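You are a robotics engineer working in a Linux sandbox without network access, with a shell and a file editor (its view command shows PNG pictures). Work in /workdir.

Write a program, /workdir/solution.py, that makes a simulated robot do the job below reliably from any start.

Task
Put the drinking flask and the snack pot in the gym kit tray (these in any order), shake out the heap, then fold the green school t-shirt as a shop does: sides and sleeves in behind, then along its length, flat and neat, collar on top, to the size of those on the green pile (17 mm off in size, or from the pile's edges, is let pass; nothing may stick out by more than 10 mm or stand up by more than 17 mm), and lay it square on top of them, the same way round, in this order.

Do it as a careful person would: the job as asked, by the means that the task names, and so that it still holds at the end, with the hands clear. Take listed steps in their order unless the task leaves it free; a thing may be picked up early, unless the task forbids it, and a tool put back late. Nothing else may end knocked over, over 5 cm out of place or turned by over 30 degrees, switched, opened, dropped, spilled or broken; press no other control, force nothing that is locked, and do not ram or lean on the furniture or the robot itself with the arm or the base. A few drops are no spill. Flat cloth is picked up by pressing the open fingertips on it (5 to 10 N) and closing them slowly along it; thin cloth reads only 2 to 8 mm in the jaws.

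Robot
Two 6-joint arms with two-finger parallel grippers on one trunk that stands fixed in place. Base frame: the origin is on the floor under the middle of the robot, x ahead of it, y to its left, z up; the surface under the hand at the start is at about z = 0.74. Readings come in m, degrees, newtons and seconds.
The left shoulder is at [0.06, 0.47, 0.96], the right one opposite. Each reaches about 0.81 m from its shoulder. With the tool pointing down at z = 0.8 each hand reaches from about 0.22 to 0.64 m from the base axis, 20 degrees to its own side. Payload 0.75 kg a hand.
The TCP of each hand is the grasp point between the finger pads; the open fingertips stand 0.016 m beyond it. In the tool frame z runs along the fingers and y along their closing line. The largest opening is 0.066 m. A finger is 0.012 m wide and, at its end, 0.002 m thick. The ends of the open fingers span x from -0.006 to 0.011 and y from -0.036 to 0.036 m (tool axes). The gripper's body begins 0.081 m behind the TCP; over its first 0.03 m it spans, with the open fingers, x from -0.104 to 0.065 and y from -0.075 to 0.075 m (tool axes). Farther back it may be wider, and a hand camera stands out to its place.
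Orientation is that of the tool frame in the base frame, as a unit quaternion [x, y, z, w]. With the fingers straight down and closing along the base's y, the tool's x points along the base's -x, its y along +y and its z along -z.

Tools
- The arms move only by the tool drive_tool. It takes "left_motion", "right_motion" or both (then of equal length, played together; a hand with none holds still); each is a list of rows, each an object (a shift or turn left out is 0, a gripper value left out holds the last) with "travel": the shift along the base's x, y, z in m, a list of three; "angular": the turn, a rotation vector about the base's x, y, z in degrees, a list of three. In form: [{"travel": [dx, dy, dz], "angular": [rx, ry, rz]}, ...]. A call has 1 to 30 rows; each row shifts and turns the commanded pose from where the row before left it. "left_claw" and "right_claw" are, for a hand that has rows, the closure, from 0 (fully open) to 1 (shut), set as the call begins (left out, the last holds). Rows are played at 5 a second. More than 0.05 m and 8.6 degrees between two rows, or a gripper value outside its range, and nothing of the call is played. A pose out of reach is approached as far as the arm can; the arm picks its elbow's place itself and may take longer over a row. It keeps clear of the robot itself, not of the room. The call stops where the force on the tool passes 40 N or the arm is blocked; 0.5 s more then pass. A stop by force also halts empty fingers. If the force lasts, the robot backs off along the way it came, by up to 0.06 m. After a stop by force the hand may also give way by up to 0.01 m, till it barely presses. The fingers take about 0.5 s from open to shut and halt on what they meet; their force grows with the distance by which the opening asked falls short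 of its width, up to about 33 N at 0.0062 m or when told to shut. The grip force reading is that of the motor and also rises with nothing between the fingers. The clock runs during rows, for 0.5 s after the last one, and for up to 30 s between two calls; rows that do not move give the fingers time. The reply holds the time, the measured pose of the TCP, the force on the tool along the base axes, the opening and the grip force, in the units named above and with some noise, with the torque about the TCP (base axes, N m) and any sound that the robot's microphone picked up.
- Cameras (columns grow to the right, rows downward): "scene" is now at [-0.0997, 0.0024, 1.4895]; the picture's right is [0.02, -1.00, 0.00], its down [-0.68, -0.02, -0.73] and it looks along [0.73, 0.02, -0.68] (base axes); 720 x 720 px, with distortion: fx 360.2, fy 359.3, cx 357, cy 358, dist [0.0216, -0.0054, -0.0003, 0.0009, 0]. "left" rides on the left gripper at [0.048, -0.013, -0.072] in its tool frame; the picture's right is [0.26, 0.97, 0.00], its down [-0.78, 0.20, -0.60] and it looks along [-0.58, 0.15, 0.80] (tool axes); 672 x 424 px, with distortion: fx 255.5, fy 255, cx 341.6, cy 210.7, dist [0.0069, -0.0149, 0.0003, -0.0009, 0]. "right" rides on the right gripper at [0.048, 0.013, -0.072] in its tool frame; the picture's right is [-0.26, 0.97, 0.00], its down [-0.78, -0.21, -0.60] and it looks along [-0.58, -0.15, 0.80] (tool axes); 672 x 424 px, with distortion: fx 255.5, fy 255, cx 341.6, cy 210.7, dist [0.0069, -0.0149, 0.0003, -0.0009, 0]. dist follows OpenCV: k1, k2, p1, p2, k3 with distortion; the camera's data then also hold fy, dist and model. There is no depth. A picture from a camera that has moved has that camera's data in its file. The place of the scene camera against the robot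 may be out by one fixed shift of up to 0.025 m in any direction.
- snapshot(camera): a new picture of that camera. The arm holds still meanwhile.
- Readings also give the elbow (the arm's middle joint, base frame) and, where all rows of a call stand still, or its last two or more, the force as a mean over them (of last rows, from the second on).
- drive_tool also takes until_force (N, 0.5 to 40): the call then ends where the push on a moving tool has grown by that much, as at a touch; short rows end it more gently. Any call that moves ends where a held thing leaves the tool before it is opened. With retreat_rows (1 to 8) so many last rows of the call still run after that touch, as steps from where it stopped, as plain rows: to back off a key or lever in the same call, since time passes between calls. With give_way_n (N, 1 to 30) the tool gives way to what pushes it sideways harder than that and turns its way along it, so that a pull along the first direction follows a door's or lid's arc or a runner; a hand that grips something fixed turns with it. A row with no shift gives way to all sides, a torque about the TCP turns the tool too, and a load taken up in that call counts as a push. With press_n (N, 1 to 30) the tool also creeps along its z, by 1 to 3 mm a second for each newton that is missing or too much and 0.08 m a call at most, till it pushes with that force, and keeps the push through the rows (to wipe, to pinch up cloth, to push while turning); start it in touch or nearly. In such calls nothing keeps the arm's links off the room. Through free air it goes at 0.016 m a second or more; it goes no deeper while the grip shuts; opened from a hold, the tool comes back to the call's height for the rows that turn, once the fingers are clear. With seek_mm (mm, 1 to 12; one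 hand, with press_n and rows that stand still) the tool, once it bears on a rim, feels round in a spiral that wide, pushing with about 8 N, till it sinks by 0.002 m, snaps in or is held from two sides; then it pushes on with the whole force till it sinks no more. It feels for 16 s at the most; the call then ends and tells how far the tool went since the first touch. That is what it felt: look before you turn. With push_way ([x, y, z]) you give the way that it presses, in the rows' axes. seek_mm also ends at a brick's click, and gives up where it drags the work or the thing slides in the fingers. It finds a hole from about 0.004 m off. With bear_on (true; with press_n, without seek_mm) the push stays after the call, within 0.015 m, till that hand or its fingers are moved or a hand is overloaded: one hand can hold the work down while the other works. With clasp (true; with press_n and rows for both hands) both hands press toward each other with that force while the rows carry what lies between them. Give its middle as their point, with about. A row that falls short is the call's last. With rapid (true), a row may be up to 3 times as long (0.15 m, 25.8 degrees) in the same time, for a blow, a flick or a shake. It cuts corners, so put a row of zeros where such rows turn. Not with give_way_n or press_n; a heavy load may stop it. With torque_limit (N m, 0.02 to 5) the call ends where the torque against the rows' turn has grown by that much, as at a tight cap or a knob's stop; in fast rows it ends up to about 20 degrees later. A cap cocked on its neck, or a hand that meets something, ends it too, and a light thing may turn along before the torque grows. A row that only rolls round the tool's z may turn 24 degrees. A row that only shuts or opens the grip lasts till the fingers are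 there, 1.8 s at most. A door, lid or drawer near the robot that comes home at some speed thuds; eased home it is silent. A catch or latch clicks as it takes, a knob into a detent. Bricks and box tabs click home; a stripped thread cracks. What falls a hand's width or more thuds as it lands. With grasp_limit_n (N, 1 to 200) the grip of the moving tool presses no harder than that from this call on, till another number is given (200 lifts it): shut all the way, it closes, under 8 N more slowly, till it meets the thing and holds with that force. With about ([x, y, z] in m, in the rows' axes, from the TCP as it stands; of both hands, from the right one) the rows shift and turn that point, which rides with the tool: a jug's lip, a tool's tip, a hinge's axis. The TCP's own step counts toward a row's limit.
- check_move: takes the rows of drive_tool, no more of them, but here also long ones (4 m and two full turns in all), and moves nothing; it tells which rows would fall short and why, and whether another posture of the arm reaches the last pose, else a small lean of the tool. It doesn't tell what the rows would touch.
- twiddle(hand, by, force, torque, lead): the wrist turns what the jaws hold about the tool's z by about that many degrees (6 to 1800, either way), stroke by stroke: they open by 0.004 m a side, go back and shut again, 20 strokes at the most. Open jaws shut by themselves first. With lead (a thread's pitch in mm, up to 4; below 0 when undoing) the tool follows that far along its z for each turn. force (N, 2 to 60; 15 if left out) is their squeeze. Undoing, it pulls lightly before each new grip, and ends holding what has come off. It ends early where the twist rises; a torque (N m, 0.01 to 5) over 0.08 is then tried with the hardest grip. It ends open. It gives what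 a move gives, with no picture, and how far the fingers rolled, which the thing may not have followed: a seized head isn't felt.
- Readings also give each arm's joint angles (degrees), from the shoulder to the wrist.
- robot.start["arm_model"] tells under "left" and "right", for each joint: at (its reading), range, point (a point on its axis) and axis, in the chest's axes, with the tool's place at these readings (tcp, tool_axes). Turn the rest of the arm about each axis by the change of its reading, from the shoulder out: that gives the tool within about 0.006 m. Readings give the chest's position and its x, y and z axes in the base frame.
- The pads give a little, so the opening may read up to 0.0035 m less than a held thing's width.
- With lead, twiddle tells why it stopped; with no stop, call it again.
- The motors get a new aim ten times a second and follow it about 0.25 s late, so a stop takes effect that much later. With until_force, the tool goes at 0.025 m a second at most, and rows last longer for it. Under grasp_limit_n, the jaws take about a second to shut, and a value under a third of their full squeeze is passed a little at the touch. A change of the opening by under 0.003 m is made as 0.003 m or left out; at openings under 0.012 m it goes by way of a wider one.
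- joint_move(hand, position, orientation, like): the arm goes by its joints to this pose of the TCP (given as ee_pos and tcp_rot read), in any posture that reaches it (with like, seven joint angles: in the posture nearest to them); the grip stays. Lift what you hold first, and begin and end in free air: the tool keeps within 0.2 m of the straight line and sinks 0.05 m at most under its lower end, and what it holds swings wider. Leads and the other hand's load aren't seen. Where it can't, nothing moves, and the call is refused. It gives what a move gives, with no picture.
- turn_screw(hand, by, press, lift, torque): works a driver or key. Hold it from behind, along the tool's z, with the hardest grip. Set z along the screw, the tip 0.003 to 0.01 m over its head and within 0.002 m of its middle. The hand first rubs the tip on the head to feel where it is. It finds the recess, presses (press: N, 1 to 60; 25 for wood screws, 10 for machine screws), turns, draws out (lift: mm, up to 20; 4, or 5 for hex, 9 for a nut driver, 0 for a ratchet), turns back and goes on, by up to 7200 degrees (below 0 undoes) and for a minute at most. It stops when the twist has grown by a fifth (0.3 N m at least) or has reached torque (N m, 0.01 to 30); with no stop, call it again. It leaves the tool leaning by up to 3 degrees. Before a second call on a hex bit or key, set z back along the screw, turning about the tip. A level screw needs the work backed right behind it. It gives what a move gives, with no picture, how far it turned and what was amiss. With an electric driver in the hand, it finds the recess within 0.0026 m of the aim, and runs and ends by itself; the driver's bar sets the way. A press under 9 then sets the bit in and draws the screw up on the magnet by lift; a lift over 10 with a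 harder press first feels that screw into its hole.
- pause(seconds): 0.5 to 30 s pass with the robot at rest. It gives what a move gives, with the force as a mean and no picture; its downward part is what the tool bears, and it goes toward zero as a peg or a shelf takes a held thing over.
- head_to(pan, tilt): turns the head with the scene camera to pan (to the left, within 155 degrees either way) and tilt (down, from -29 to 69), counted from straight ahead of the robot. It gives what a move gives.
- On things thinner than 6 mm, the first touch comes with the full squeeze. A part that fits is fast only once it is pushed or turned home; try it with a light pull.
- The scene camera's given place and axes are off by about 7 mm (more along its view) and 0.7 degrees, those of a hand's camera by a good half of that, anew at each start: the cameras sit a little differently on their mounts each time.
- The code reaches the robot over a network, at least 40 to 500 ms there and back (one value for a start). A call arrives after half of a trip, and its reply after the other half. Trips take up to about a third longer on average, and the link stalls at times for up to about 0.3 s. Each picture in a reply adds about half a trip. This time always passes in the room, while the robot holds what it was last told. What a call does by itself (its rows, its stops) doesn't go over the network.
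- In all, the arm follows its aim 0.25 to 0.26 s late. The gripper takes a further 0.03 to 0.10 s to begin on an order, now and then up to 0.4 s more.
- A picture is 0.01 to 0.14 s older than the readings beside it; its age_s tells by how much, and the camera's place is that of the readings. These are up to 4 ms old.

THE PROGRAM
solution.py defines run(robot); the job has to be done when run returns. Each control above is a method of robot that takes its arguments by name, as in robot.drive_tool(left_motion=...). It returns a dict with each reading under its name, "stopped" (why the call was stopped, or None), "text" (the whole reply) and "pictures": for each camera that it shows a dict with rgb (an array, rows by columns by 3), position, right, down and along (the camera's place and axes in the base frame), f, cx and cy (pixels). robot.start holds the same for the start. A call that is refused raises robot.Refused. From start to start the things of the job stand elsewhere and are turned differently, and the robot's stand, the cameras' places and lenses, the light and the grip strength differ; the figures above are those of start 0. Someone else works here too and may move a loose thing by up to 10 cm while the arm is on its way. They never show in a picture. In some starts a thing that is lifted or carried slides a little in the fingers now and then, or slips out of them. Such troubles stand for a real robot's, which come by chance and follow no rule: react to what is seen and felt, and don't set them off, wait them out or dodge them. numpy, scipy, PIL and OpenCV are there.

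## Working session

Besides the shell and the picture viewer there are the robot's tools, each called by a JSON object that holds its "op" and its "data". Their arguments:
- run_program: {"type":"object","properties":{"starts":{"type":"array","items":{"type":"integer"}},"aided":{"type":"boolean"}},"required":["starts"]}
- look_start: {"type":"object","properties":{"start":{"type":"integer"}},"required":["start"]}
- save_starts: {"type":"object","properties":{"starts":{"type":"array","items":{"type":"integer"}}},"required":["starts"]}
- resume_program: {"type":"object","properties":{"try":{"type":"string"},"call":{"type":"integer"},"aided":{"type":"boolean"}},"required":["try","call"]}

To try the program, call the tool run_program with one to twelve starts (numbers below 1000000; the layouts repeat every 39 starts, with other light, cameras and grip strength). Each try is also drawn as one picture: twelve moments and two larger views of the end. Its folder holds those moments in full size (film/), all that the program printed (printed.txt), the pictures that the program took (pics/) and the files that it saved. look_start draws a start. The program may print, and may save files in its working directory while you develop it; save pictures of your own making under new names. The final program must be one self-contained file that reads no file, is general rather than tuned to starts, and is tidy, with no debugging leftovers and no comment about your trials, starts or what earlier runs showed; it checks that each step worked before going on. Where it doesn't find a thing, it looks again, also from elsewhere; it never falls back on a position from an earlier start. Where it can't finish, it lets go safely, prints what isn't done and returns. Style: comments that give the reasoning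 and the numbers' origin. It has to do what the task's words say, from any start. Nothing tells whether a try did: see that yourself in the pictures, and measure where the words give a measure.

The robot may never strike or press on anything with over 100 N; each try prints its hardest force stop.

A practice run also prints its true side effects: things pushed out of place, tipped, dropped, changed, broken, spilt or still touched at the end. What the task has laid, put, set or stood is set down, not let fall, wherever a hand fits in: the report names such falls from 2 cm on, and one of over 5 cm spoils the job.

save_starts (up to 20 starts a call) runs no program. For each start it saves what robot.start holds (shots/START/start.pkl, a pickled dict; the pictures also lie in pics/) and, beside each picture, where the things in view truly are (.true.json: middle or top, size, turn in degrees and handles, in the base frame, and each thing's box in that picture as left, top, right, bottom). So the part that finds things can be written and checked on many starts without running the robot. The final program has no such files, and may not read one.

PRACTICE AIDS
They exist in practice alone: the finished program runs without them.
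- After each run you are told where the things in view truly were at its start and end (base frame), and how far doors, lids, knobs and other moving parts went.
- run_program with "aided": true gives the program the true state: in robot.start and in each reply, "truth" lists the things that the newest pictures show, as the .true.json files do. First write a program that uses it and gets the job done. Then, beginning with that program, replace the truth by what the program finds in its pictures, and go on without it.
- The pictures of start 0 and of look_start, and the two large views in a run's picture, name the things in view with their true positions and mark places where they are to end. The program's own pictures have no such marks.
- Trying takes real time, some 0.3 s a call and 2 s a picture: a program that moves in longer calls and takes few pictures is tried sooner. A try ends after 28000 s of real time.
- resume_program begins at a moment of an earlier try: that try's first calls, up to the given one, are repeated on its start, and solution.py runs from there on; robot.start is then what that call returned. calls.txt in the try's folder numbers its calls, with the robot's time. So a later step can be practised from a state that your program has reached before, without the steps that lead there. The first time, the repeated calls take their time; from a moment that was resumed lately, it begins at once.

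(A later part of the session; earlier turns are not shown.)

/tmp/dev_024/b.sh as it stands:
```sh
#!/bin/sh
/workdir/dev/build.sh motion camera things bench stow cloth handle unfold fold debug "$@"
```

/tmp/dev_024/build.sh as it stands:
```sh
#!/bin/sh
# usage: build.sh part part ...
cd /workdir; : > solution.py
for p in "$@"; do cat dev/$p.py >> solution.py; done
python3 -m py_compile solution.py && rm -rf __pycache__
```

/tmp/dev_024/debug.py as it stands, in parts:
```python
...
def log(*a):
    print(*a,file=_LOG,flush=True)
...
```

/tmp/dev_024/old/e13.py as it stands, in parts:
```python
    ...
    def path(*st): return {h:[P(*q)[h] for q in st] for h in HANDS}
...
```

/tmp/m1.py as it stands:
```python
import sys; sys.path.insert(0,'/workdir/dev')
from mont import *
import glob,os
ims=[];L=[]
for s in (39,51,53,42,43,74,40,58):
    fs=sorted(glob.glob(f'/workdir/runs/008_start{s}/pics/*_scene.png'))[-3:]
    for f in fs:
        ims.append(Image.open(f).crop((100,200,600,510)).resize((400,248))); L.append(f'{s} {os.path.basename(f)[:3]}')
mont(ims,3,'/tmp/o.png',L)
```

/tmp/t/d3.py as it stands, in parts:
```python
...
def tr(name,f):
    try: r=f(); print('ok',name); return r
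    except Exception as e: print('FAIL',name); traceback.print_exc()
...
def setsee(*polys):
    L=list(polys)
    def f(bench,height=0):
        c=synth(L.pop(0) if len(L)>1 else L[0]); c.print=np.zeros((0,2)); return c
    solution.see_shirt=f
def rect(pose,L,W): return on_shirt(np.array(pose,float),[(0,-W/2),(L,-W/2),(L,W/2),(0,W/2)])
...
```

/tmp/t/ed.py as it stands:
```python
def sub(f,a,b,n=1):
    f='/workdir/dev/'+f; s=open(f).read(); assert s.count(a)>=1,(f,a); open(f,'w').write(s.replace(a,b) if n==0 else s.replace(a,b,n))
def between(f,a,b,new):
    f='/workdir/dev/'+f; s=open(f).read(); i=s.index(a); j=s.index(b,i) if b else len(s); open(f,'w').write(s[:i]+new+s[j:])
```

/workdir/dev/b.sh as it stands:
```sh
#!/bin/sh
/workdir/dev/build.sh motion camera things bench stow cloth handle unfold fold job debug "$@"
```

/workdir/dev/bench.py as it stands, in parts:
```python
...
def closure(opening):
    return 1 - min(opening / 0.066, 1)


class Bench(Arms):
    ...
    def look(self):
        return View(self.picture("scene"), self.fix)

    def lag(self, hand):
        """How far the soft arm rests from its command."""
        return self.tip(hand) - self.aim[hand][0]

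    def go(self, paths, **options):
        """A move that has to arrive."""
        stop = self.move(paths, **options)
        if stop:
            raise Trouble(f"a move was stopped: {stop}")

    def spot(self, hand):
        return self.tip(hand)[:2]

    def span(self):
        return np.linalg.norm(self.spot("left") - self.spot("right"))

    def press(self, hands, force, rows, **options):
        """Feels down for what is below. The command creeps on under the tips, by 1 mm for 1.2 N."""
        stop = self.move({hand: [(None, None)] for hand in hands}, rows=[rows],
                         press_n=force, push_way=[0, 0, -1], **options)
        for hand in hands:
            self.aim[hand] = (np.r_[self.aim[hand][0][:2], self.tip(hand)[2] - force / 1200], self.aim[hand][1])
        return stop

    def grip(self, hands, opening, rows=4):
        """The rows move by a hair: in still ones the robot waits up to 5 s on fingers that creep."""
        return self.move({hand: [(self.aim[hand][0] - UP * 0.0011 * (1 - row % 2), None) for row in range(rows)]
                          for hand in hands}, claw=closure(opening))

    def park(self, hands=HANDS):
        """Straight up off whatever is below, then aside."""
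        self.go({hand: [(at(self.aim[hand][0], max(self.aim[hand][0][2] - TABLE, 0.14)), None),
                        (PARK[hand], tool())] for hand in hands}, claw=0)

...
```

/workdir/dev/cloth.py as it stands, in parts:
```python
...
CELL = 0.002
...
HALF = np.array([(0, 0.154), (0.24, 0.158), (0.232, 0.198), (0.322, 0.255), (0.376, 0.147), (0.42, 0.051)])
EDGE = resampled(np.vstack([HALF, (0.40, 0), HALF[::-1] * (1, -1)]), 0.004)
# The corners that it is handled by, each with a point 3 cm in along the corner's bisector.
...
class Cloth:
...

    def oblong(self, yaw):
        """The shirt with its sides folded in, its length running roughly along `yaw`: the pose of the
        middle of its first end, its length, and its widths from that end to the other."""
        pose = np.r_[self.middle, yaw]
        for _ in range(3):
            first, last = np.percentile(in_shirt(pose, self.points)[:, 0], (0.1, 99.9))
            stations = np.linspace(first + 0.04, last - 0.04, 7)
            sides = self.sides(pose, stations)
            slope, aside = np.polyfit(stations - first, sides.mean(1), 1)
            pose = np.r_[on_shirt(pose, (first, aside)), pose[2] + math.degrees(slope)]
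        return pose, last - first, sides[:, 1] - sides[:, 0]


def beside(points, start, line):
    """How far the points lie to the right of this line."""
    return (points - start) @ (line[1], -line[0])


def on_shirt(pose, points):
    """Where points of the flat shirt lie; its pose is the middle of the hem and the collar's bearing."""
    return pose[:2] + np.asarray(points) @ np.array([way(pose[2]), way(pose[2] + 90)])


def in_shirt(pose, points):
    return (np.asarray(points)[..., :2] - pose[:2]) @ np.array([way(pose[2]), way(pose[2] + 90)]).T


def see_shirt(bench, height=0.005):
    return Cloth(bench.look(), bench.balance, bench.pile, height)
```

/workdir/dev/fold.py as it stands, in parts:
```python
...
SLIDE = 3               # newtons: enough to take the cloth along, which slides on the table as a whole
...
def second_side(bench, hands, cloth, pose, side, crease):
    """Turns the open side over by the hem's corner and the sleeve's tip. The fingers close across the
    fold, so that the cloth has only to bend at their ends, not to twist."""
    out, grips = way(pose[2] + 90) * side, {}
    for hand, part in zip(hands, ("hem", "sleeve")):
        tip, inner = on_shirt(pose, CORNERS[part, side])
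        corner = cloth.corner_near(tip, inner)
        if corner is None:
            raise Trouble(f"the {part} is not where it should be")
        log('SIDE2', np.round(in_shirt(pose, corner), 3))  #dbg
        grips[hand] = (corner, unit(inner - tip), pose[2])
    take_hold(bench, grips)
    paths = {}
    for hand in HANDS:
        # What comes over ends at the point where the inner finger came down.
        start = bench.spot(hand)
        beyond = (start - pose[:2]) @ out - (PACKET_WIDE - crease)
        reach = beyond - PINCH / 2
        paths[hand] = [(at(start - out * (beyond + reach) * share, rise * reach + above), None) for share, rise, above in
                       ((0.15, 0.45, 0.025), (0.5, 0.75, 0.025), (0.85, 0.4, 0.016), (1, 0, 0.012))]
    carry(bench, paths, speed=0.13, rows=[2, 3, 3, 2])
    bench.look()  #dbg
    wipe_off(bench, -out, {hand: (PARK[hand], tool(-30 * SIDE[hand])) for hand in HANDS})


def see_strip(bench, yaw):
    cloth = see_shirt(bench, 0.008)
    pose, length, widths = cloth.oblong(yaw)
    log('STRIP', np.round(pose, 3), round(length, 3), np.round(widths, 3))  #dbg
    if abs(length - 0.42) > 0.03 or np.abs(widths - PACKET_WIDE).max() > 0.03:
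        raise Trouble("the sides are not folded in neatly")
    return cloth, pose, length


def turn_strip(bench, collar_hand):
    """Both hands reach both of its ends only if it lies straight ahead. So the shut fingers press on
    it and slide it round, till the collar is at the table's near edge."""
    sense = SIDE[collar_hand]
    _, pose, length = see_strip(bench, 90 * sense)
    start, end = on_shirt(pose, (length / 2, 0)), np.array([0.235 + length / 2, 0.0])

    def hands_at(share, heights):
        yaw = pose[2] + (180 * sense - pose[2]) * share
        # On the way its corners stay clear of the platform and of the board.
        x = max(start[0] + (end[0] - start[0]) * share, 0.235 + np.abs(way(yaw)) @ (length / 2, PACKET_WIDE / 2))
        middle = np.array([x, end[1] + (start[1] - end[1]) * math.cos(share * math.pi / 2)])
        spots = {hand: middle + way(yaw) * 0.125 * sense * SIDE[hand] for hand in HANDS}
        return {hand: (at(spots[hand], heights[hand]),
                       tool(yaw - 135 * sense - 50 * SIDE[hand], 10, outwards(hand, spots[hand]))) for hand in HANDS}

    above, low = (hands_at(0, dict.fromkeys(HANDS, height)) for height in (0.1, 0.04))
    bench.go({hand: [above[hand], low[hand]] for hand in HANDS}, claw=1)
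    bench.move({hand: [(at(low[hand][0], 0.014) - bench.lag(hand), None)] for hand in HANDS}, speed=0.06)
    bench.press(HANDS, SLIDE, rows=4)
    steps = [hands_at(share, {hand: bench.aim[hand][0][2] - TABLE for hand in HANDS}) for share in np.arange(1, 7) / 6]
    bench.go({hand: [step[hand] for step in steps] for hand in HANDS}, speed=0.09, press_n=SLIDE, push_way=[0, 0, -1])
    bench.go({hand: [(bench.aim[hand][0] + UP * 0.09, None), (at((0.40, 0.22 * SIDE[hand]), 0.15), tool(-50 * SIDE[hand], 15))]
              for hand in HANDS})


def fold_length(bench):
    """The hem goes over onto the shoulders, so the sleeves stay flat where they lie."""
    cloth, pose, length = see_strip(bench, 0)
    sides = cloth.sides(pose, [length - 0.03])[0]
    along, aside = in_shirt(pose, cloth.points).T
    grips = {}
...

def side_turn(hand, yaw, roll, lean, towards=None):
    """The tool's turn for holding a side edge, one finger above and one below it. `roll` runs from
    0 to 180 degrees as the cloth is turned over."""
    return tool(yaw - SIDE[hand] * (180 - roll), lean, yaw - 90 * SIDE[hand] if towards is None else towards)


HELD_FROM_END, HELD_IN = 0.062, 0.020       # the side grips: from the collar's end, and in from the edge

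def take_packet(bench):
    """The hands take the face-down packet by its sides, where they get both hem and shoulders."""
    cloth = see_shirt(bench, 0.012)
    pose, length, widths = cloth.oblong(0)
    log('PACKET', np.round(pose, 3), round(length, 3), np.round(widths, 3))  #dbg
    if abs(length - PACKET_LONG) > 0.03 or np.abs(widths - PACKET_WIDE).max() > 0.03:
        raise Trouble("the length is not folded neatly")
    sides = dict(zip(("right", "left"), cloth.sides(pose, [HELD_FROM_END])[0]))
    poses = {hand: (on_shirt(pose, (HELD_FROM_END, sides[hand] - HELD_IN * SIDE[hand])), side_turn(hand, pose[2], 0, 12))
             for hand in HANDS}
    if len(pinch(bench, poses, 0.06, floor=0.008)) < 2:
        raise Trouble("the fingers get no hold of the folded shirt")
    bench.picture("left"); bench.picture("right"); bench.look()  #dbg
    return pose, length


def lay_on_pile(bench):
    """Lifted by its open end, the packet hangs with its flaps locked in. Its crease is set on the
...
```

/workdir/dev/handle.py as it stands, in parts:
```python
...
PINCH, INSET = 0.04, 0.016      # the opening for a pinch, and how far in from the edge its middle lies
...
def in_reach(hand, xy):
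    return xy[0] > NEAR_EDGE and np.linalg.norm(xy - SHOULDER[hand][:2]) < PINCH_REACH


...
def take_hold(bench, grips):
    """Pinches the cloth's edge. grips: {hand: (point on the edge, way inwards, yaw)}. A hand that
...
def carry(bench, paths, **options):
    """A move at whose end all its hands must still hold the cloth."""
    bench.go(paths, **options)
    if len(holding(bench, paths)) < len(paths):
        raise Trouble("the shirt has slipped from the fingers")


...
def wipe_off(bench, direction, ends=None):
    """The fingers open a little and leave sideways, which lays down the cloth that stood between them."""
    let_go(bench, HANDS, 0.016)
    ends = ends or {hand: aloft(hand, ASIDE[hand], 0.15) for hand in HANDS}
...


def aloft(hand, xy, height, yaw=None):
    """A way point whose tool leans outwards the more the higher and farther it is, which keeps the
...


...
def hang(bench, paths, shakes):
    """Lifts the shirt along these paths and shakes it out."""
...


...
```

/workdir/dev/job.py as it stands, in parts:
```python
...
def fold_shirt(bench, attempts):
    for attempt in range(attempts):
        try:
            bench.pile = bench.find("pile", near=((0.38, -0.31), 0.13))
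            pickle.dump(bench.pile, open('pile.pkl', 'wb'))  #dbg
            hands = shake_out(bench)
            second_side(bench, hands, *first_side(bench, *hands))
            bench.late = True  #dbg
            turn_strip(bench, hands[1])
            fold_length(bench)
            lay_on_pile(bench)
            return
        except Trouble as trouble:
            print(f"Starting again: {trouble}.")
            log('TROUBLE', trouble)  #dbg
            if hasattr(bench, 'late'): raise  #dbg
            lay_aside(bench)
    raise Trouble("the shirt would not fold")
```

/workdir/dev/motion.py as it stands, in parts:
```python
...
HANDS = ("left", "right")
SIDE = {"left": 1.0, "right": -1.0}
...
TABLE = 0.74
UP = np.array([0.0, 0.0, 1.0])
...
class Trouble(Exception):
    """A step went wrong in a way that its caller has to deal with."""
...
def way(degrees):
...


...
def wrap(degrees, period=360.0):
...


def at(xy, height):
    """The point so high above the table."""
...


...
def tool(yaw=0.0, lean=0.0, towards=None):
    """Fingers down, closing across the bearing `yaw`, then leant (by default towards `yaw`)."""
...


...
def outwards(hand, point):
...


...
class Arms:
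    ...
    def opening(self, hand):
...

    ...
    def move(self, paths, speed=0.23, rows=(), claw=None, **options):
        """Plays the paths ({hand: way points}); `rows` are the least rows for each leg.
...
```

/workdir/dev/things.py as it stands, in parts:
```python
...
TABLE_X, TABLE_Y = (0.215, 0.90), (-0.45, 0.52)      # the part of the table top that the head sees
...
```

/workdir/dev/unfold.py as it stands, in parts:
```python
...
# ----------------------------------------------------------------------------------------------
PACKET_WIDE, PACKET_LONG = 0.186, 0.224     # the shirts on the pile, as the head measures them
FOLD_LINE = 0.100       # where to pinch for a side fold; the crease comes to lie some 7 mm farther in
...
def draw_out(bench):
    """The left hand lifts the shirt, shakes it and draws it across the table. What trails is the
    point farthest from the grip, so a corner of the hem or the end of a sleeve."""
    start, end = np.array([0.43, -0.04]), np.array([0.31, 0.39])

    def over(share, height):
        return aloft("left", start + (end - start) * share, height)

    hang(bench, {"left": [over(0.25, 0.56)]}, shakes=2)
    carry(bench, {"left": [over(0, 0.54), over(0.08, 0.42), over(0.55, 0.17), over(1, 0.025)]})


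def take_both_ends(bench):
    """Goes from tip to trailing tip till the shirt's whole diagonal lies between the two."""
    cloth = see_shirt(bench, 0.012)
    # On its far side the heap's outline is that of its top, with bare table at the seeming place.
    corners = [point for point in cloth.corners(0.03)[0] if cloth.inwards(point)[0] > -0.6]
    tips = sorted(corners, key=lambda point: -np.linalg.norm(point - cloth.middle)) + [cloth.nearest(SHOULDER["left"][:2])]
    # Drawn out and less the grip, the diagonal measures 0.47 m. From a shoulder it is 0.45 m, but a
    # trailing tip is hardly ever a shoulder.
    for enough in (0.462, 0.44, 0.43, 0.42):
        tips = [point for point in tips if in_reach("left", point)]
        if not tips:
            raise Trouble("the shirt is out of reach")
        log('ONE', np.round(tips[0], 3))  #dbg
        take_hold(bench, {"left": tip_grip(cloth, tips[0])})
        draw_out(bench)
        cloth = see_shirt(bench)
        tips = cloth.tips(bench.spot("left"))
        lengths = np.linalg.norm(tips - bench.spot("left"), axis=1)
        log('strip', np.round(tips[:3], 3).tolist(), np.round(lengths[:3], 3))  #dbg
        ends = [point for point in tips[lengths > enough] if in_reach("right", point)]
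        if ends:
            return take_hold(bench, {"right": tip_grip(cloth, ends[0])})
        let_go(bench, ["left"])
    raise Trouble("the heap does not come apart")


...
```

View /tmp/o.png

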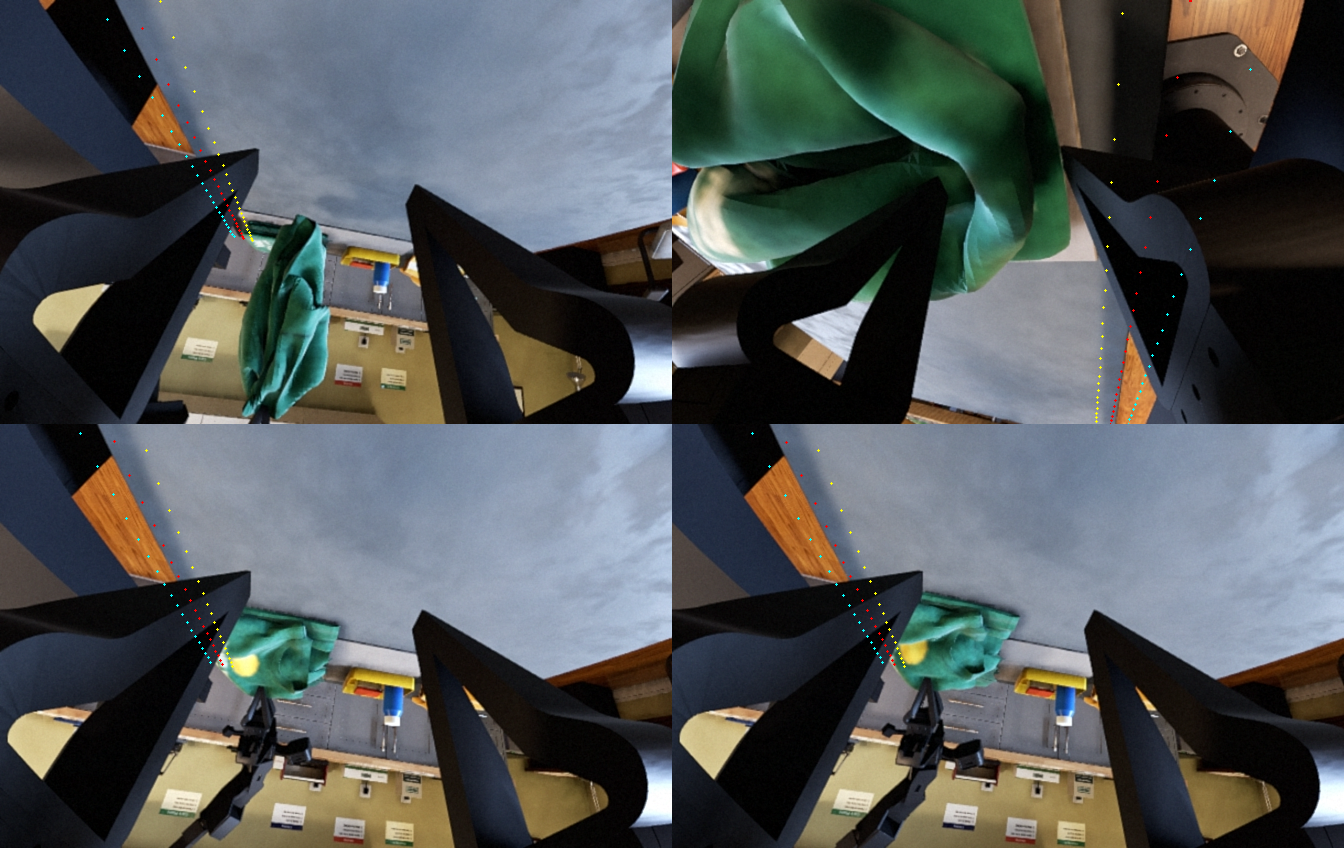

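```bash
cd /workdir/dev; python3 - <<'E'
exec(open('/tmp/t/ed.py').read())
between('unfold.py','    start, end = np.array([0.43','def take_both_ends','''    # The way is 0.15 m longer than the shirt, which pulls out a tip that has landed tucked under.
    start, end = np.array([0.28, -0.09]), np.array([0.65, 0.43])

    def over(share, height):
        return aloft("left", start + (end - start) * share, height)

    hang(bench, {"left": [over(0.2, 0.56)]}, shakes=2)
    carry(bench, {"left": [over(0, 0.53), over(0.15, 0.42), over(0.6, 0.14), over(1, 0.025)]}, speed=0.3)


''')
sub('unfold.py','(0.462, 0.44, 0.43, 0.42)','(0.462, 0.44, 0.42, 0.40)')
sub('unfold.py','PACKET_WIDE, PACKET_LONG = 0.186, 0.224 ','PACKET_WIDE, PACKET_LONG = 0.184, 0.224 ')
between('cloth.py','    def oblong','def beside','''    def oblong(self, yaw):
        """The shirt with its sides folded in, its collar roughly towards `yaw`: the pose of the middle of
        its straight end, its length, and its widths from that end to the collar."""
        pose = np.r_[self.middle, yaw]
        for _ in range(3):
            along, aside = in_shirt(pose, self.points).T
            # A corner that stands up seems to lie farther off, so the middle one of five ends counts.
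            first = np.median([np.min(along[np.abs(aside - band) < 0.01], initial=along.mean())
                               for band in np.linspace(-0.06, 0.06, 5)]) - CELL / 2
            last = np.percentile(along, 99.9)
            stations = np.linspace(first + 0.04, last - 0.04, 7)
            sides = self.sides(pose, stations)
            slope, aside = np.polyfit(stations - first, sides.mean(1), 1)
            pose = np.r_[on_shirt(pose, (first, aside)), pose[2] + math.degrees(slope)]
        return pose, last - first, sides[:, 1] - sides[:, 0]


''')
sub('cloth.py','''EDGE = resampled''','''SHIRT_LONG = HALF[-1, 0]
EDGE = resampled''')
sub('cloth.py','''def see_shirt''','''def from_other_end(pose, length):
    return np.r_[on_shirt(pose, (length, 0)), wrap(pose[2] + 180)]


def see_shirt''')
between('fold.py','''    paths = {}
    for hand in HANDS:
        # What comes over''','''    carry(bench, paths, speed=0.13, rows''','''    paths = {}
    for hand, rolled in zip(hands, (-0.004, 0.016)):        # the sleeve has the other to roll over
        # Shutting, the inner finger has drawn the whole shirt after it by half the opening.
        start = bench.spot(hand)
        reach = (start - pose[:2]) @ out - (PACKET_WIDE - crease) - PINCH / 2 - rolled / 2
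        paths[hand] = [(at(start - out * 2 * reach * share, rise * reach + above), None) for share, rise, above in
                       ((0.15, 0.45, 0.025), (0.5, 0.75, 0.025), (0.85, 0.4, 0.016), (1, 0, 0.012))]
''')
between('fold.py','def see_strip','def side_turn','''def see_strip(bench, yaw):
    cloth = see_shirt(bench, 0.008)
    pose, length, widths = cloth.oblong(yaw)
    log('STRIP', np.round(pose, 3), round(length, 3), np.round(widths, 3))  #dbg
    if abs(length - SHIRT_LONG) > 0.04 or np.abs(widths - PACKET_WIDE).max() > 0.03:
        raise Trouble("the sides are not folded in neatly")
    return cloth, pose


def slide_strip(bench, pose, sense):
    """The shut fingers press on the strip and slide it round by the side `sense`, till it lies straight
    ahead with the collar at the table's near edge."""
    start, end = on_shirt(pose, (SHIRT_LONG / 2, 0)), np.array([TABLE_X[0] + SHIRT_LONG / 2, 0.0])
    turn = wrap(180 - pose[2]) * 1.07       # soft arms and cloth give back some of it

    def hands_at(share, heights):
        yaw = pose[2] + turn * share
        # On the way its corners stay on the table and off the board.
        x = max(start[0] + (end[0] - start[0]) * share, TABLE_X[0] - 0.01 + np.abs(way(yaw)) @ (SHIRT_LONG, PACKET_WIDE) / 2)
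        middle = np.array([x, end[1] + (start[1] - end[1]) * math.cos(share * math.pi / 2)])
        spots = {hand: middle + way(yaw) * 0.115 * sense * SIDE[hand] for hand in HANDS}
        return {hand: (at(spots[hand], heights[hand]),
                       tool(yaw - 135 * sense - 50 * SIDE[hand], 10, outwards(hand, spots[hand]))) for hand in HANDS}

    above, low = (hands_at(0, dict.fromkeys(HANDS, height)) for height in (0.1, 0.04))
    bench.go({hand: [above[hand], low[hand]] for hand in HANDS}, claw=1)
    bench.move({hand: [(at(low[hand][0], 0.014) - bench.lag(hand), None)] for hand in HANDS}, speed=0.06)
    bench.press(HANDS, SLIDE, rows=4)
    steps = [hands_at(share, {hand: bench.aim[hand][0][2] - TABLE for hand in HANDS}) for share in np.arange(1, 7) / 6]
    bench.go({hand: [step[hand] for step in steps] for hand in HANDS}, speed=0.09, press_n=SLIDE, push_way=[0, 0, -1])
    bench.go({hand: [(bench.aim[hand][0] + UP * 0.09, None), (at((0.44, 0.24 * SIDE[hand]), 0.15), tool(-50 * SIDE[hand], 15))]
              for hand in HANDS}, claw=closure(PINCH))


def hem_grips(cloth, pose):
    sides = cloth.sides(pose, [0.04])[0]
    return {hand: (on_shirt(pose, (0, side + 0.02 * SIDE[hand])), way(pose[2]), pose[2] + 90) for hand, side in zip(HANDS, sides)}


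def turn_strip(bench, collar_hand):
    """Both hands reach both of its ends only if it lies straight ahead. Returns its picture and pose."""
    sense = SIDE[collar_hand]
    cloth, pose = see_strip(bench, 90 * sense)
    for attempt in range(3):
        slide_strip(bench, pose, sense)
        cloth, pose = see_strip(bench, 180 * sense)
        if abs(wrap(pose[2] - 180)) < 8 and all(in_reach(hand, point + inwards * INSET)
                                                for hand, (point, inwards, _) in hem_grips(cloth, pose).items()):
            return cloth, pose
    raise Trouble("the shirt does not slide into place")


def fold_length(bench, cloth, pose):
    """The hem goes over onto the shoulders, so the sleeves stay flat where they lie."""
    take_hold(bench, hem_grips(cloth, pose))
    frame = from_other_end(pose, SHIRT_LONG)
    # Drawn out a little first, the strip lies taut and leaves room at the platform for the next grip.
    drawn = np.mean([in_shirt(frame, bench.spot(hand))[0] for hand in HANDS]) + 0.035
    reach = SHIRT_LONG - (INSET + PINCH / 2) - PACKET_LONG - 0.010      # the crease takes up 10 mm
    end = drawn - 2 * reach - 0.010
    stations = [(drawn, 0.025)] + [(end + reach * ahead, reach * rise + 0.022) for ahead, rise in
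                                   ((1.7, 0.55), (1.1, 0.78), (0.5, 0.58), (0.15, 0.24), (0, 0))]
    half = bench.span() / 2
    paths = {}
    for hand in HANDS:
        turns = [None] + [tool(frame[2] - SIDE[hand] * yaw, lean) for yaw, lean in ((65, 40), (80, 32), (95, 26), (105, 24), (110, 24))]
        paths[hand] = [(at(on_shirt(frame, (ahead, half * SIDE[hand])), height), turn) for (ahead, height), turn in zip(stations, turns)]
    carry(bench, {hand: path[:3] for hand, path in paths.items()}, speed=0.14); bench.look()  #dbg
    paths = {hand: path[3:] for hand, path in paths.items()}  #dbg
    carry(bench, paths, speed=0.14)
    bench.look()  #dbg
    wipe_off(bench, -way(frame[2]), {hand: (at((0.34, 0.19 * SIDE[hand]), 0.13), side_turn(hand, 0, 0, 15)) for hand in HANDS})


''')
sub('fold.py','''    pose, length, widths = cloth.oblong(0)
''','''    pose, length, widths = cloth.oblong(180)
    pose = from_other_end(pose, length)
''')
sub('fold.py','HELD_FROM_END, HELD_IN = 0.062,','HELD_FROM_END, HELD_IN = 0.070,')
sub('job.py','''            turn_strip(bench, hands[1])
            fold_length(bench)
''','''            fold_length(bench, *turn_strip(bench, hands[1]))
''')
E
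./b.sh m1; cd /tmp/t; cat >> d3.py <<'E'
for hands in (('right','left'),('left','right')):
  for pose in ((0.63,0,180),(0.635,0.01,184),(0.62,-0.01,176)):
    b.park(); s=SIDE[hands[1]]; setsee(rect((0.40,0.1-0.2*s,90*s),0.42,0.184),rect(pose,0.42,0.184)); r=tr('turn2',lambda:turn_strip(b,hands[1]))
    if r: tr('fold_length',lambda:fold_length(b,*r))
    setsee(rect((0.27,0,0),0.224,0.186)); solution.locate=lambda *a:(b.pile,0.9); tr('pile',lambda:lay_on_pile(b))
b.park(); setsee(rect((0.66,0.02,186),0.42,0.184),rect((0.63,0,180),0.42,0.184)); tr('again',lambda:slide_strip(b,np.array((0.66,0.02,-174)),-1));tr('again',lambda:slide_strip(b,np.array((0.66,0.02,186)),1))
E
python3 d3.py 2>&1 | grep -v '^ok side\|^ok wipe' | tail -n +18 | head -70;  grep -a 'fold_length\|EASE' /tmp/t/dry.log | head -4| cut -c1-200
```

```text
  File "/tmp/t/d3.py", line 35, in <lambda>
    setsee(rect(pose,0.42,0.186)); tr('turn',lambda:turn_strip(b,hands[1]))
                                                    ~~~~~~~~~~^^^^^^^^^^^^
  File "/workdir/solution.py", line 1170, in turn_strip
    cloth, pose = see_strip(bench, 180 * sense)
                  ~~~~~~~~~^^^^^^^^^^^^^^^^^^^^
  File "/workdir/solution.py", line 1130, in see_strip
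    raise Trouble("the sides are not folded in neatly")
solution.Trouble: the sides are not folded in neatly
Traceback (most recent call last):
  File "/tmp/t/d3.py", line 4, in tr
    try: r=f(); print('ok',name); return r
           ~^^
  File "/tmp/t/d3.py", line 35, in <lambda>
    setsee(rect(pose,0.42,0.186)); tr('turn',lambda:turn_strip(b,hands[1]))
                                                    ~~~~~~~~~~^^^^^^^^^^^^
  File "/workdir/solution.py", line 1170, in turn_strip
    cloth, pose = see_strip(bench, 180 * sense)
                  ~~~~~~~~~^^^^^^^^^^^^^^^^^^^^
  File "/workdir/solution.py", line 1130, in see_strip
    raise Trouble("the sides are not folded in neatly")
solution.Trouble: the sides are not folded in neatly
Traceback (most recent call last):
  File "/tmp/t/d3.py", line 4, in tr
    try: r=f(); print('ok',name); return r
           ~^^
  File "/tmp/t/d3.py", line 35, in <lambda>
    setsee(rect(pose,0.42,0.186)); tr('turn',lambda:turn_strip(b,hands[1]))
                                                    ~~~~~~~~~~^^^^^^^^^^^^
  File "/workdir/solution.py", line 1170, in turn_strip
    cloth, pose = see_strip(bench, 180 * sense)
                  ~~~~~~~~~^^^^^^^^^^^^^^^^^^^^
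  File "/workdir/solution.py", line 1130, in see_strip
    raise Trouble("the sides are not folded in neatly")
solution.Trouble: the sides are not folded in neatly
ok ends
ok lay
ok better
('left', 'shoulder', (array([0.31707403, 0.13107403]), array([ 0.72775989, -0.68583201]), -43.30107520997825))
ok take
ok aside
ok ends
ok lay
ok better
('right', 'shoulder', (array([0.318     , 0.15076955]), array([0.72692389, 0.68671803]), 43.37087062974344))
ok take
ok aside
ok ends
ok lay
ok better
('left', 'hem', (array([0.294     , 0.29501934]), array([ 0.70679148, -0.70742194]), -45.0255423077304))
ok take
ok aside
ok second ('right', 'left') 1 [ 0.505 -0.105 90.   ]
FAIL turn
ok second ('right', 'left') -1 [ 0.38  -0.105 90.   ]
FAIL turn
ok second ('left', 'right') 1 [  0.505   0.295 -90.   ]
FAIL turn
ok second ('left', 'right') -1 [  0.441   0.274 -99.335]
FAIL turn
ok turn2
ok fold_length
ok pile
ok turn2
ok fold_length
ok pile
ok turn2
ok fold_length
ok pile
[   2|522.4] fold_length  L [0.505 0.073 0.885] e=[0 0 6] l=32 F=[0 0 1] w=3.0 R [ 0.505 -0.073  0.885] e=[0 0 6] l=32 F=[0 0 0] w=3.0 
[   2|525.0] fold_length  L [0.34  0.073 0.768] e=[0 0 6] l=24 F=[0 0 1] w=3.0 R [ 0.34  -0.073  0.768] e=[0 0 6] l=24 F=[0 0 0] w=3.0 
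EASE 0.4 [59] pile [ 0.38  -0.295  2.   ] half 0.073
[   2|587.2] fold_length  L [0.506 0.075 0.885] e=[0 0 6] l=32 F=[0 0 1] w=3.0 R [ 0.517 -0.073  0.885] e=[0 0 6] l=32 F=[0 0 0] w=3.0 
```

```bash
cd /workdir; ls dev runs | head -80; wc -l dev/*.py; cat dev/b.sh; cat dev/m1.py
```

```text
dev:
b.sh
bench.py
build.sh
cam.py
camera.py
cloth.py
debug.py
fake.py
fold.py
handle.py
job.py
lg.sh
lib0.py
m1.py
mont.py
motion.py
off.py
old
sheet.py
stow.py
t_cal.py
t_col.py
t_th.py
things.py
unfold.py

runs:
003_start0
004_start0
004_start1
004_start3
005_start0
005_start1
005_start10
005_start11
005_start16
005_start3
005_start4
005_start5
005_start6
005_start7
005_start8
005_start9
006_start0
006_start11
006_start2
006_start4
006_start5
006_start8
007_start12
007_start13
007_start14
007_start15
007_start17
007_start18
007_start19
007_start20
007_start21
007_start22
007_start33
007_start35
008_start39
008_start40
008_start42
008_start43
008_start51
008_start53
008_start58
008_start74
009_start40
010_start39
011_start0
012_start39
012_start40
012_start42
012_start43
012_start58
012_start74
013_start40
  123 dev/bench.py
   23 dev/cam.py
   97 dev/camera.py
  176 dev/cloth.py
   66 dev/debug.py
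   24 dev/fake.py
  244 dev/fold.py
  118 dev/handle.py
   33 dev/job.py
  141 dev/lib0.py
    6 dev/m1.py
    9 dev/mont.py
  199 dev/motion.py
   27 dev/off.py
   11 dev/sheet.py
  113 dev/stow.py
   25 dev/t_cal.py
   29 dev/t_col.py
   22 dev/t_th.py
  106 dev/things.py
   99 dev/unfold.py
 1691 total
#!/bin/sh
/workdir/dev/build.sh motion camera things bench stow cloth handle unfold fold job debug "$@"

@guarded
def run(robot):
    b=Bench(robot); b.calibrate()
    pickle.dump((b.fix,b.offset,b.balance,b.hand_balance),open('cal.pkl','wb'))
    stow(b); fold_shirt(b,2); print('done')
```

```bash
cd /workdir; cat dev/motion.py dev/camera.py
```

```text
import math

import cv2
import numpy as np
from scipy import ndimage, optimize
from scipy.spatial.transform import Rotation

# ----------------------------------------------------------------------------------------------
# The arms
# ----------------------------------------------------------------------------------------------
HANDS = ("left", "right")
SIDE = {"left": 1.0, "right": -1.0}
OTHER = {"left": "right", "right": "left"}
SHOULDER = {hand: np.array([0.06, 0.47 * SIDE[hand], 0.96]) for hand in HANDS}
UPPER_ARM, FOREARM, WRIST_TO_TCP = 0.3059, 0.300, 0.200     # link lengths from arm_model
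TCP_TO_TIP = 0.016
TABLE = 0.74
UP = np.array([0.0, 0.0, 1.0])
FINGERS_DOWN = Rotation.from_quat([0, 1, 0, 0])


class Trouble(Exception):
    """A step went wrong in a way that its caller has to deal with."""


def unit(v):
    return np.asarray(v, float) / max(np.linalg.norm(v), 1e-9)


def way(degrees):
    return np.array([math.cos(math.radians(degrees)), math.sin(math.radians(degrees))])


def bearing(v):
    return math.degrees(math.atan2(v[1], v[0]))


def wrap(degrees, period=360.0):
    return (degrees + period / 2) % period - period / 2


def at(xy, height):
    """The point so high above the table."""
    return np.array([xy[0], xy[1], TABLE + height])


def leaning(lean, towards):
    """The turn that swings hanging fingers by `lean` degrees towards that bearing."""
    return Rotation.from_rotvec([*(way(towards - 90) * lean), 0], degrees=True)


def tool(yaw=0.0, lean=0.0, towards=None):
    """Fingers down, closing across the bearing `yaw`, then leant (by default towards `yaw`)."""
    return (leaning(lean, yaw if towards is None else towards)
            * Rotation.from_euler("z", yaw, degrees=True) * FINGERS_DOWN)


def yaw_of(turn):
    return bearing(turn.apply((0, 1, 0))) - 90


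def outwards(hand, point):
    return bearing(np.asarray(point)[:2] - SHOULDER[hand][:2])


def reachable(hand, tip, turn):
    """Inverse kinematics, keeping off the joints' ends and the two singular postures."""
    axes = turn.as_matrix()
    wrist = tip - axes[:, 2] * (WRIST_TO_TCP + TCP_TO_TIP) - SHOULDER[hand]
    span = np.linalg.norm(wrist)
    # Close to full stretch (0.606 m) the joints' friction reads as tens of newtons at the tool.
    if not 0.2 < span < 0.588:
        return False
    rise = math.atan2(math.hypot(wrist[0], wrist[1]), wrist[2])
    upper = rise - math.acos((UPPER_ARM ** 2 + span ** 2 - FOREARM ** 2) / (2 * UPPER_ARM * span))
    fore = rise + math.acos((FOREARM ** 2 + span ** 2 - UPPER_ARM ** 2) / (2 * FOREARM * span))
    forearm = Rotation.from_euler("ZY", [math.atan2(wrist[1], wrist[0]), fore])
    local = forearm.inv() * turn
    if local.apply(UP)[2] > math.cos(math.radians(14)):
        return False
    roll, pitch, spin = local.as_euler("ZYZ", degrees=True)
    # The upper arm stands 11.3 degrees ahead of the shoulder's reading, which ends at 70.
    return math.degrees(upper) - 11.3 < 68 and pitch < 122 and abs(roll) < 130 and abs(spin) < 168


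def within_reach(hand, tip, turn):
    """`turn`, leant from or to the shoulder by as little as lets the arm get there; else None."""
    towards = outwards(hand, tip)
    for lean in sorted(range(-40, 111, 5), key=abs):
        if reachable(hand, tip, leaning(lean, towards) * turn):
            short = lean - 5 * np.sign(lean)
            while abs(lean - short) > 0.3:
                middle = (short + lean) / 2
                if reachable(hand, tip, leaning(middle, towards) * turn):
                    lean = middle
                else:
                    short = middle
            return leaning(lean, towards) * turn
    return None


def blend(first, second, share):
    return Rotation.from_rotvec((second * first.inv()).as_rotvec() * share) * first


class Arms:
    """Moves the fingertips through way points. A way point is (tip, turn); None keeps either."""

    def __init__(self, robot):
        self.robot = robot
        self.reply = robot.start if "left_ee_pos" in robot.start else robot.pause(seconds=0.5)
        self.aim, self.wish = {}, {}
        self.offset = {hand: np.zeros(3) for hand in HANDS}     # from the readings to the truth
        for hand in HANDS:
            self.take_over(hand)

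    def take_over(self, hand):
        """After a stop the robot's commanded pose is the measured one."""
        self.aim[hand] = (self.tip(hand), self.turn(hand))
        self.wish[hand] = self.turn(hand)

    def turn(self, hand):
        return Rotation.from_quat(self.reply[hand + "_tcp_rot"])

    def tip(self, hand):
        return self.reply[hand + "_ee_pos"] + self.offset[hand] + self.turn(hand).apply(UP) * TCP_TO_TIP

    def opening(self, hand):
        return self.reply[hand + "_width"]

    def plan(self, paths, speed, rows, rapid):
        """The poses of all rows, five a second; the hands pass their way points together."""
        factor = 3 if rapid else 1
        longest, widest = min(speed * 0.2, 0.046 * factor), 8.4 * factor
        poses = {hand: [self.aim[hand]] for hand in paths}
        wish = {hand: self.wish[hand] for hand in paths}
        for leg in range(max(map(len, paths.values()))):
            ends = {}
            for hand, path in paths.items():
                tip, turn = path[leg] if leg < len(path) else (None, None)
                ends[hand] = (poses[hand][-1][0] if tip is None else np.asarray(tip, float),
                              wish[hand] if turn is None else turn)
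            count = max(rows[leg] if leg < len(rows) else 1, *(
                math.ceil(np.linalg.norm(ends[hand][0] - poses[hand][-1][0]) / longest - 1e-6)
                for hand in paths))
            while True:
                steps = {hand: self.leg(hand, poses[hand][-1][0], wish[hand], *ends[hand], count)
                         for hand in paths}
                sharpest = max(math.degrees((b[1] * a[1].inv()).magnitude()) for hand in paths
                               for a, b in zip([poses[hand][-1]] + steps[hand], steps[hand]))
                if sharpest <= widest:
                    break
                count = math.ceil(count * min(sharpest / widest, 30) + 0.01)
                if count > 120:
                    raise Trouble("no smooth way for the wrist")
            for hand in paths:
                poses[hand] += steps[hand]
                wish[hand] = ends[hand][1]
        return poses, wish

    def leg(self, hand, tip, turn, end_tip, end_turn, count):
        steps = []
        for share in np.arange(1, count + 1) / count:
            point = tip + (end_tip - tip) * share
            pose = within_reach(hand, point, blend(turn, end_turn, share))
            if pose is None:
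                raise Trouble(f"the {hand} hand cannot reach {np.round(point, 3)}")
            steps.append((point, pose))
        return steps

    def move(self, paths, speed=0.23, rows=(), claw=None, **options):
        """Plays the paths ({hand: way points}); `rows` are the least rows for each leg.
        Returns why the robot stopped short, or None."""
        poses, wish = self.plan(paths, speed, rows, options.get("rapid", False))
        motions = {}
        for hand in paths:
            tcp = [tip - turn.apply(UP) * TCP_TO_TIP for tip, turn in poses[hand]]
            turns = [turn for _, turn in poses[hand]]
            motions[hand] = [
                {"travel": (tcp[i + 1] - tcp[i]).tolist(),
                 "angular": (turns[i + 1] * turns[i].inv()).as_rotvec(degrees=True).tolist()}
                for i in range(len(tcp) - 1)]
            closure = claw.get(hand) if isinstance(claw, dict) else claw
            if closure is not None:
                options[hand + "_claw"] = closure
        for first in range(0, len(motions[hand]), 30):
            self.reply = self.robot.drive_tool(
                **{hand + "_motion": motions[hand][first:first + 30] for hand in paths}, **options)
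            stop = self.reply["stopped"] or ("out of reach" if "out of reach" in self.reply["text"] else None)
            if stop:
                for hand in paths:
                    self.take_over(hand)
                return stop
        for hand in paths:
            self.aim[hand], self.wish[hand] = poses[hand][-1], wish[hand]
        return None

    def picture(self, camera):
        return self.robot.snapshot(camera=camera)["pictures"][camera]


# ----------------------------------------------------------------------------------------------
# The cameras
# ----------------------------------------------------------------------------------------------
class View:
    """A picture with its camera. `fix` corrects the camera's place (m) and its aim (rad)."""

    def __init__(self, picture, fix=(0.0,) * 6):
        self.picture = picture
        self.rgb = picture["rgb"]
        self.place = np.array(picture["position"], float) + fix[:3]
        given = Rotation.from_matrix(np.array([picture[key] for key in ("right", "down", "along")]).T)
        self.axes = (Rotation.from_rotvec(fix[3:]) * given).as_matrix()
        self.focal = np.array([picture["f"], picture.get("fy", picture["f"])])
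        self.centre = np.array([picture["cx"], picture["cy"]])
        self.dist = np.array(picture.get("dist", np.zeros(5)), float)

    def pixel(self, points):
        local = (np.asarray(points, float) - self.place) @ self.axes
        depth = np.maximum(local[..., 2], 1e-3)
        x, y = local[..., 0] / depth, local[..., 1] / depth
        k1, k2, p1, p2, k3 = self.dist
        square = np.minimum(x * x + y * y, 3.0)     # the lens model holds inside the picture only
        radial = 1 + square * (k1 + square * (k2 + square * k3))
        return np.stack([x * radial + 2 * p1 * x * y + p2 * (square + 2 * x * x),
                         y * radial + 2 * p2 * x * y + p1 * (square + 2 * y * y)], -1) * self.focal + self.centre

    def ray(self, pixels):
        flat = ((np.asarray(pixels, float) - self.centre) / self.focal).reshape(-1, 1, 2)
        flat = cv2.undistortPoints(flat, np.eye(3), self.dist).reshape(-1, 2)
        return (np.c_[flat, np.ones(len(flat))] @ self.axes.T).reshape(*np.shape(pixels)[:-1], 3)

    def on_plane(self, pixels, height):
        """x and y of what these pixels show, if it is so high above the table."""
        rays = self.ray(pixels)
        return self.place[:2] + rays[..., :2] * (TABLE + height - self.place[2]) / rays[..., 2:]

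    def sample(self, image, points):
        pixels = self.pixel(points).astype(np.float32)
        return cv2.remap(image, pixels[..., 0], pixels[..., 1], cv2.INTER_LINEAR)


def finger_fit(view, tip, turn, opening, side, shifts):
    """How well one open finger, a dark wedge against the table, fits at each shift in the picture."""
    def darkness(along, beyond):
        along, beyond = np.broadcast_arrays(np.atleast_1d(along), beyond)
        points = tip + turn.apply(np.c_[np.full(along.size, FINGER_EDGE), side * (opening / 2 + beyond), along])
        spots = view.pixel(points)[None] + shifts[:, None]
        return ndimage.map_coordinates(dark, [spots[..., 1], spots[..., 0]], order=1).mean(1)

    grey = cv2.cvtColor(view.rgb, cv2.COLOR_RGB2GRAY).astype(np.float32)
    column, row = np.round(view.pixel(tip)).astype(int)
    bright = np.percentile(grey[max(row - 30, 0):row + 30, max(column - 40, 0):column + 40], 70)
    dark = np.clip((0.85 - grey / bright) / 0.65, 0, 1)
    back = np.linspace(0.002, 0.022, 6)
    beside = darkness(-back[:4], -0.006) + darkness(-back[:3], 0.010 + 0.6 * back[:3])
    return darkness(-back, 0.001 + 0.2 * back) - beside / 3 - darkness(0.005, np.array([-0.002, 0.001, 0.004])) / 2


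FINGER_EDGE = 0.006     # tool x of the finger's edge that faces the head: half its width


def square(reach, step):
    steps = np.arange(-reach, reach + step / 2, step)
    return np.stack(np.meshgrid(steps, steps), -1).reshape(-1, 2)


def see_fingertips(shots):
    """For each shot (hand, view, tip, turn, opening) that shows both fingers: the hand, the point
    between their ends and its pixel. All are off by about the same shift, that of the camera."""
    shifts = square(30, 1.0)                        # 25 mm, 7 mm and 0.7 degrees, with room to spare
    fits = [ndimage.maximum_filter(finger_fit(*shot[1:], side, shifts).reshape(61, 61), 5)
            for shot in shots for side in (1, -1)]
    shifts = shifts[np.argmax(ndimage.gaussian_filter(sum(fits), 1))] + square(5, 0.25)
    found = []
    for hand, view, tip, turn, opening in shots:
        fits = np.array([finger_fit(view, tip, turn, opening, side, shifts) for side in (1, -1)])
        if fits.max(1).min() > 0.35:
            point = tip + turn.apply((FINGER_EDGE, 0, 0))
            found.append((hand, point, view.pixel(point) + shifts[fits.argmax(1)].mean(0)))
    return found


def fit_camera(picture, sightings):
    """The correction of the head camera, and of each arm's readings, that puts the fingertips where
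    they were seen. Also gives by how many pixels each sighting is missed."""
    hands, points, pixels = (np.array(part) for part in zip(*sightings))
    likely = np.array([0.016] * 3 + [math.radians(0.7)] * 3 + [0.004] * 4)

    def misses(fix):
        offsets = np.where((hands == "left")[:, None], [*fix[6:8], 0], [*fix[8:], 0])
        return View(picture, fix[:6]).pixel(points + offsets) - pixels

    fix = optimize.least_squares(lambda fix: np.r_[misses(fix).ravel(), fix / likely * 0.7], np.zeros(10),
                                 x_scale=likely, loss="soft_l1", f_scale=1.5).x
    return fix[:6], {"left": np.r_[fix[6:8], 0], "right": np.r_[fix[8:], 0]}, np.linalg.norm(misses(fix), axis=1)
```

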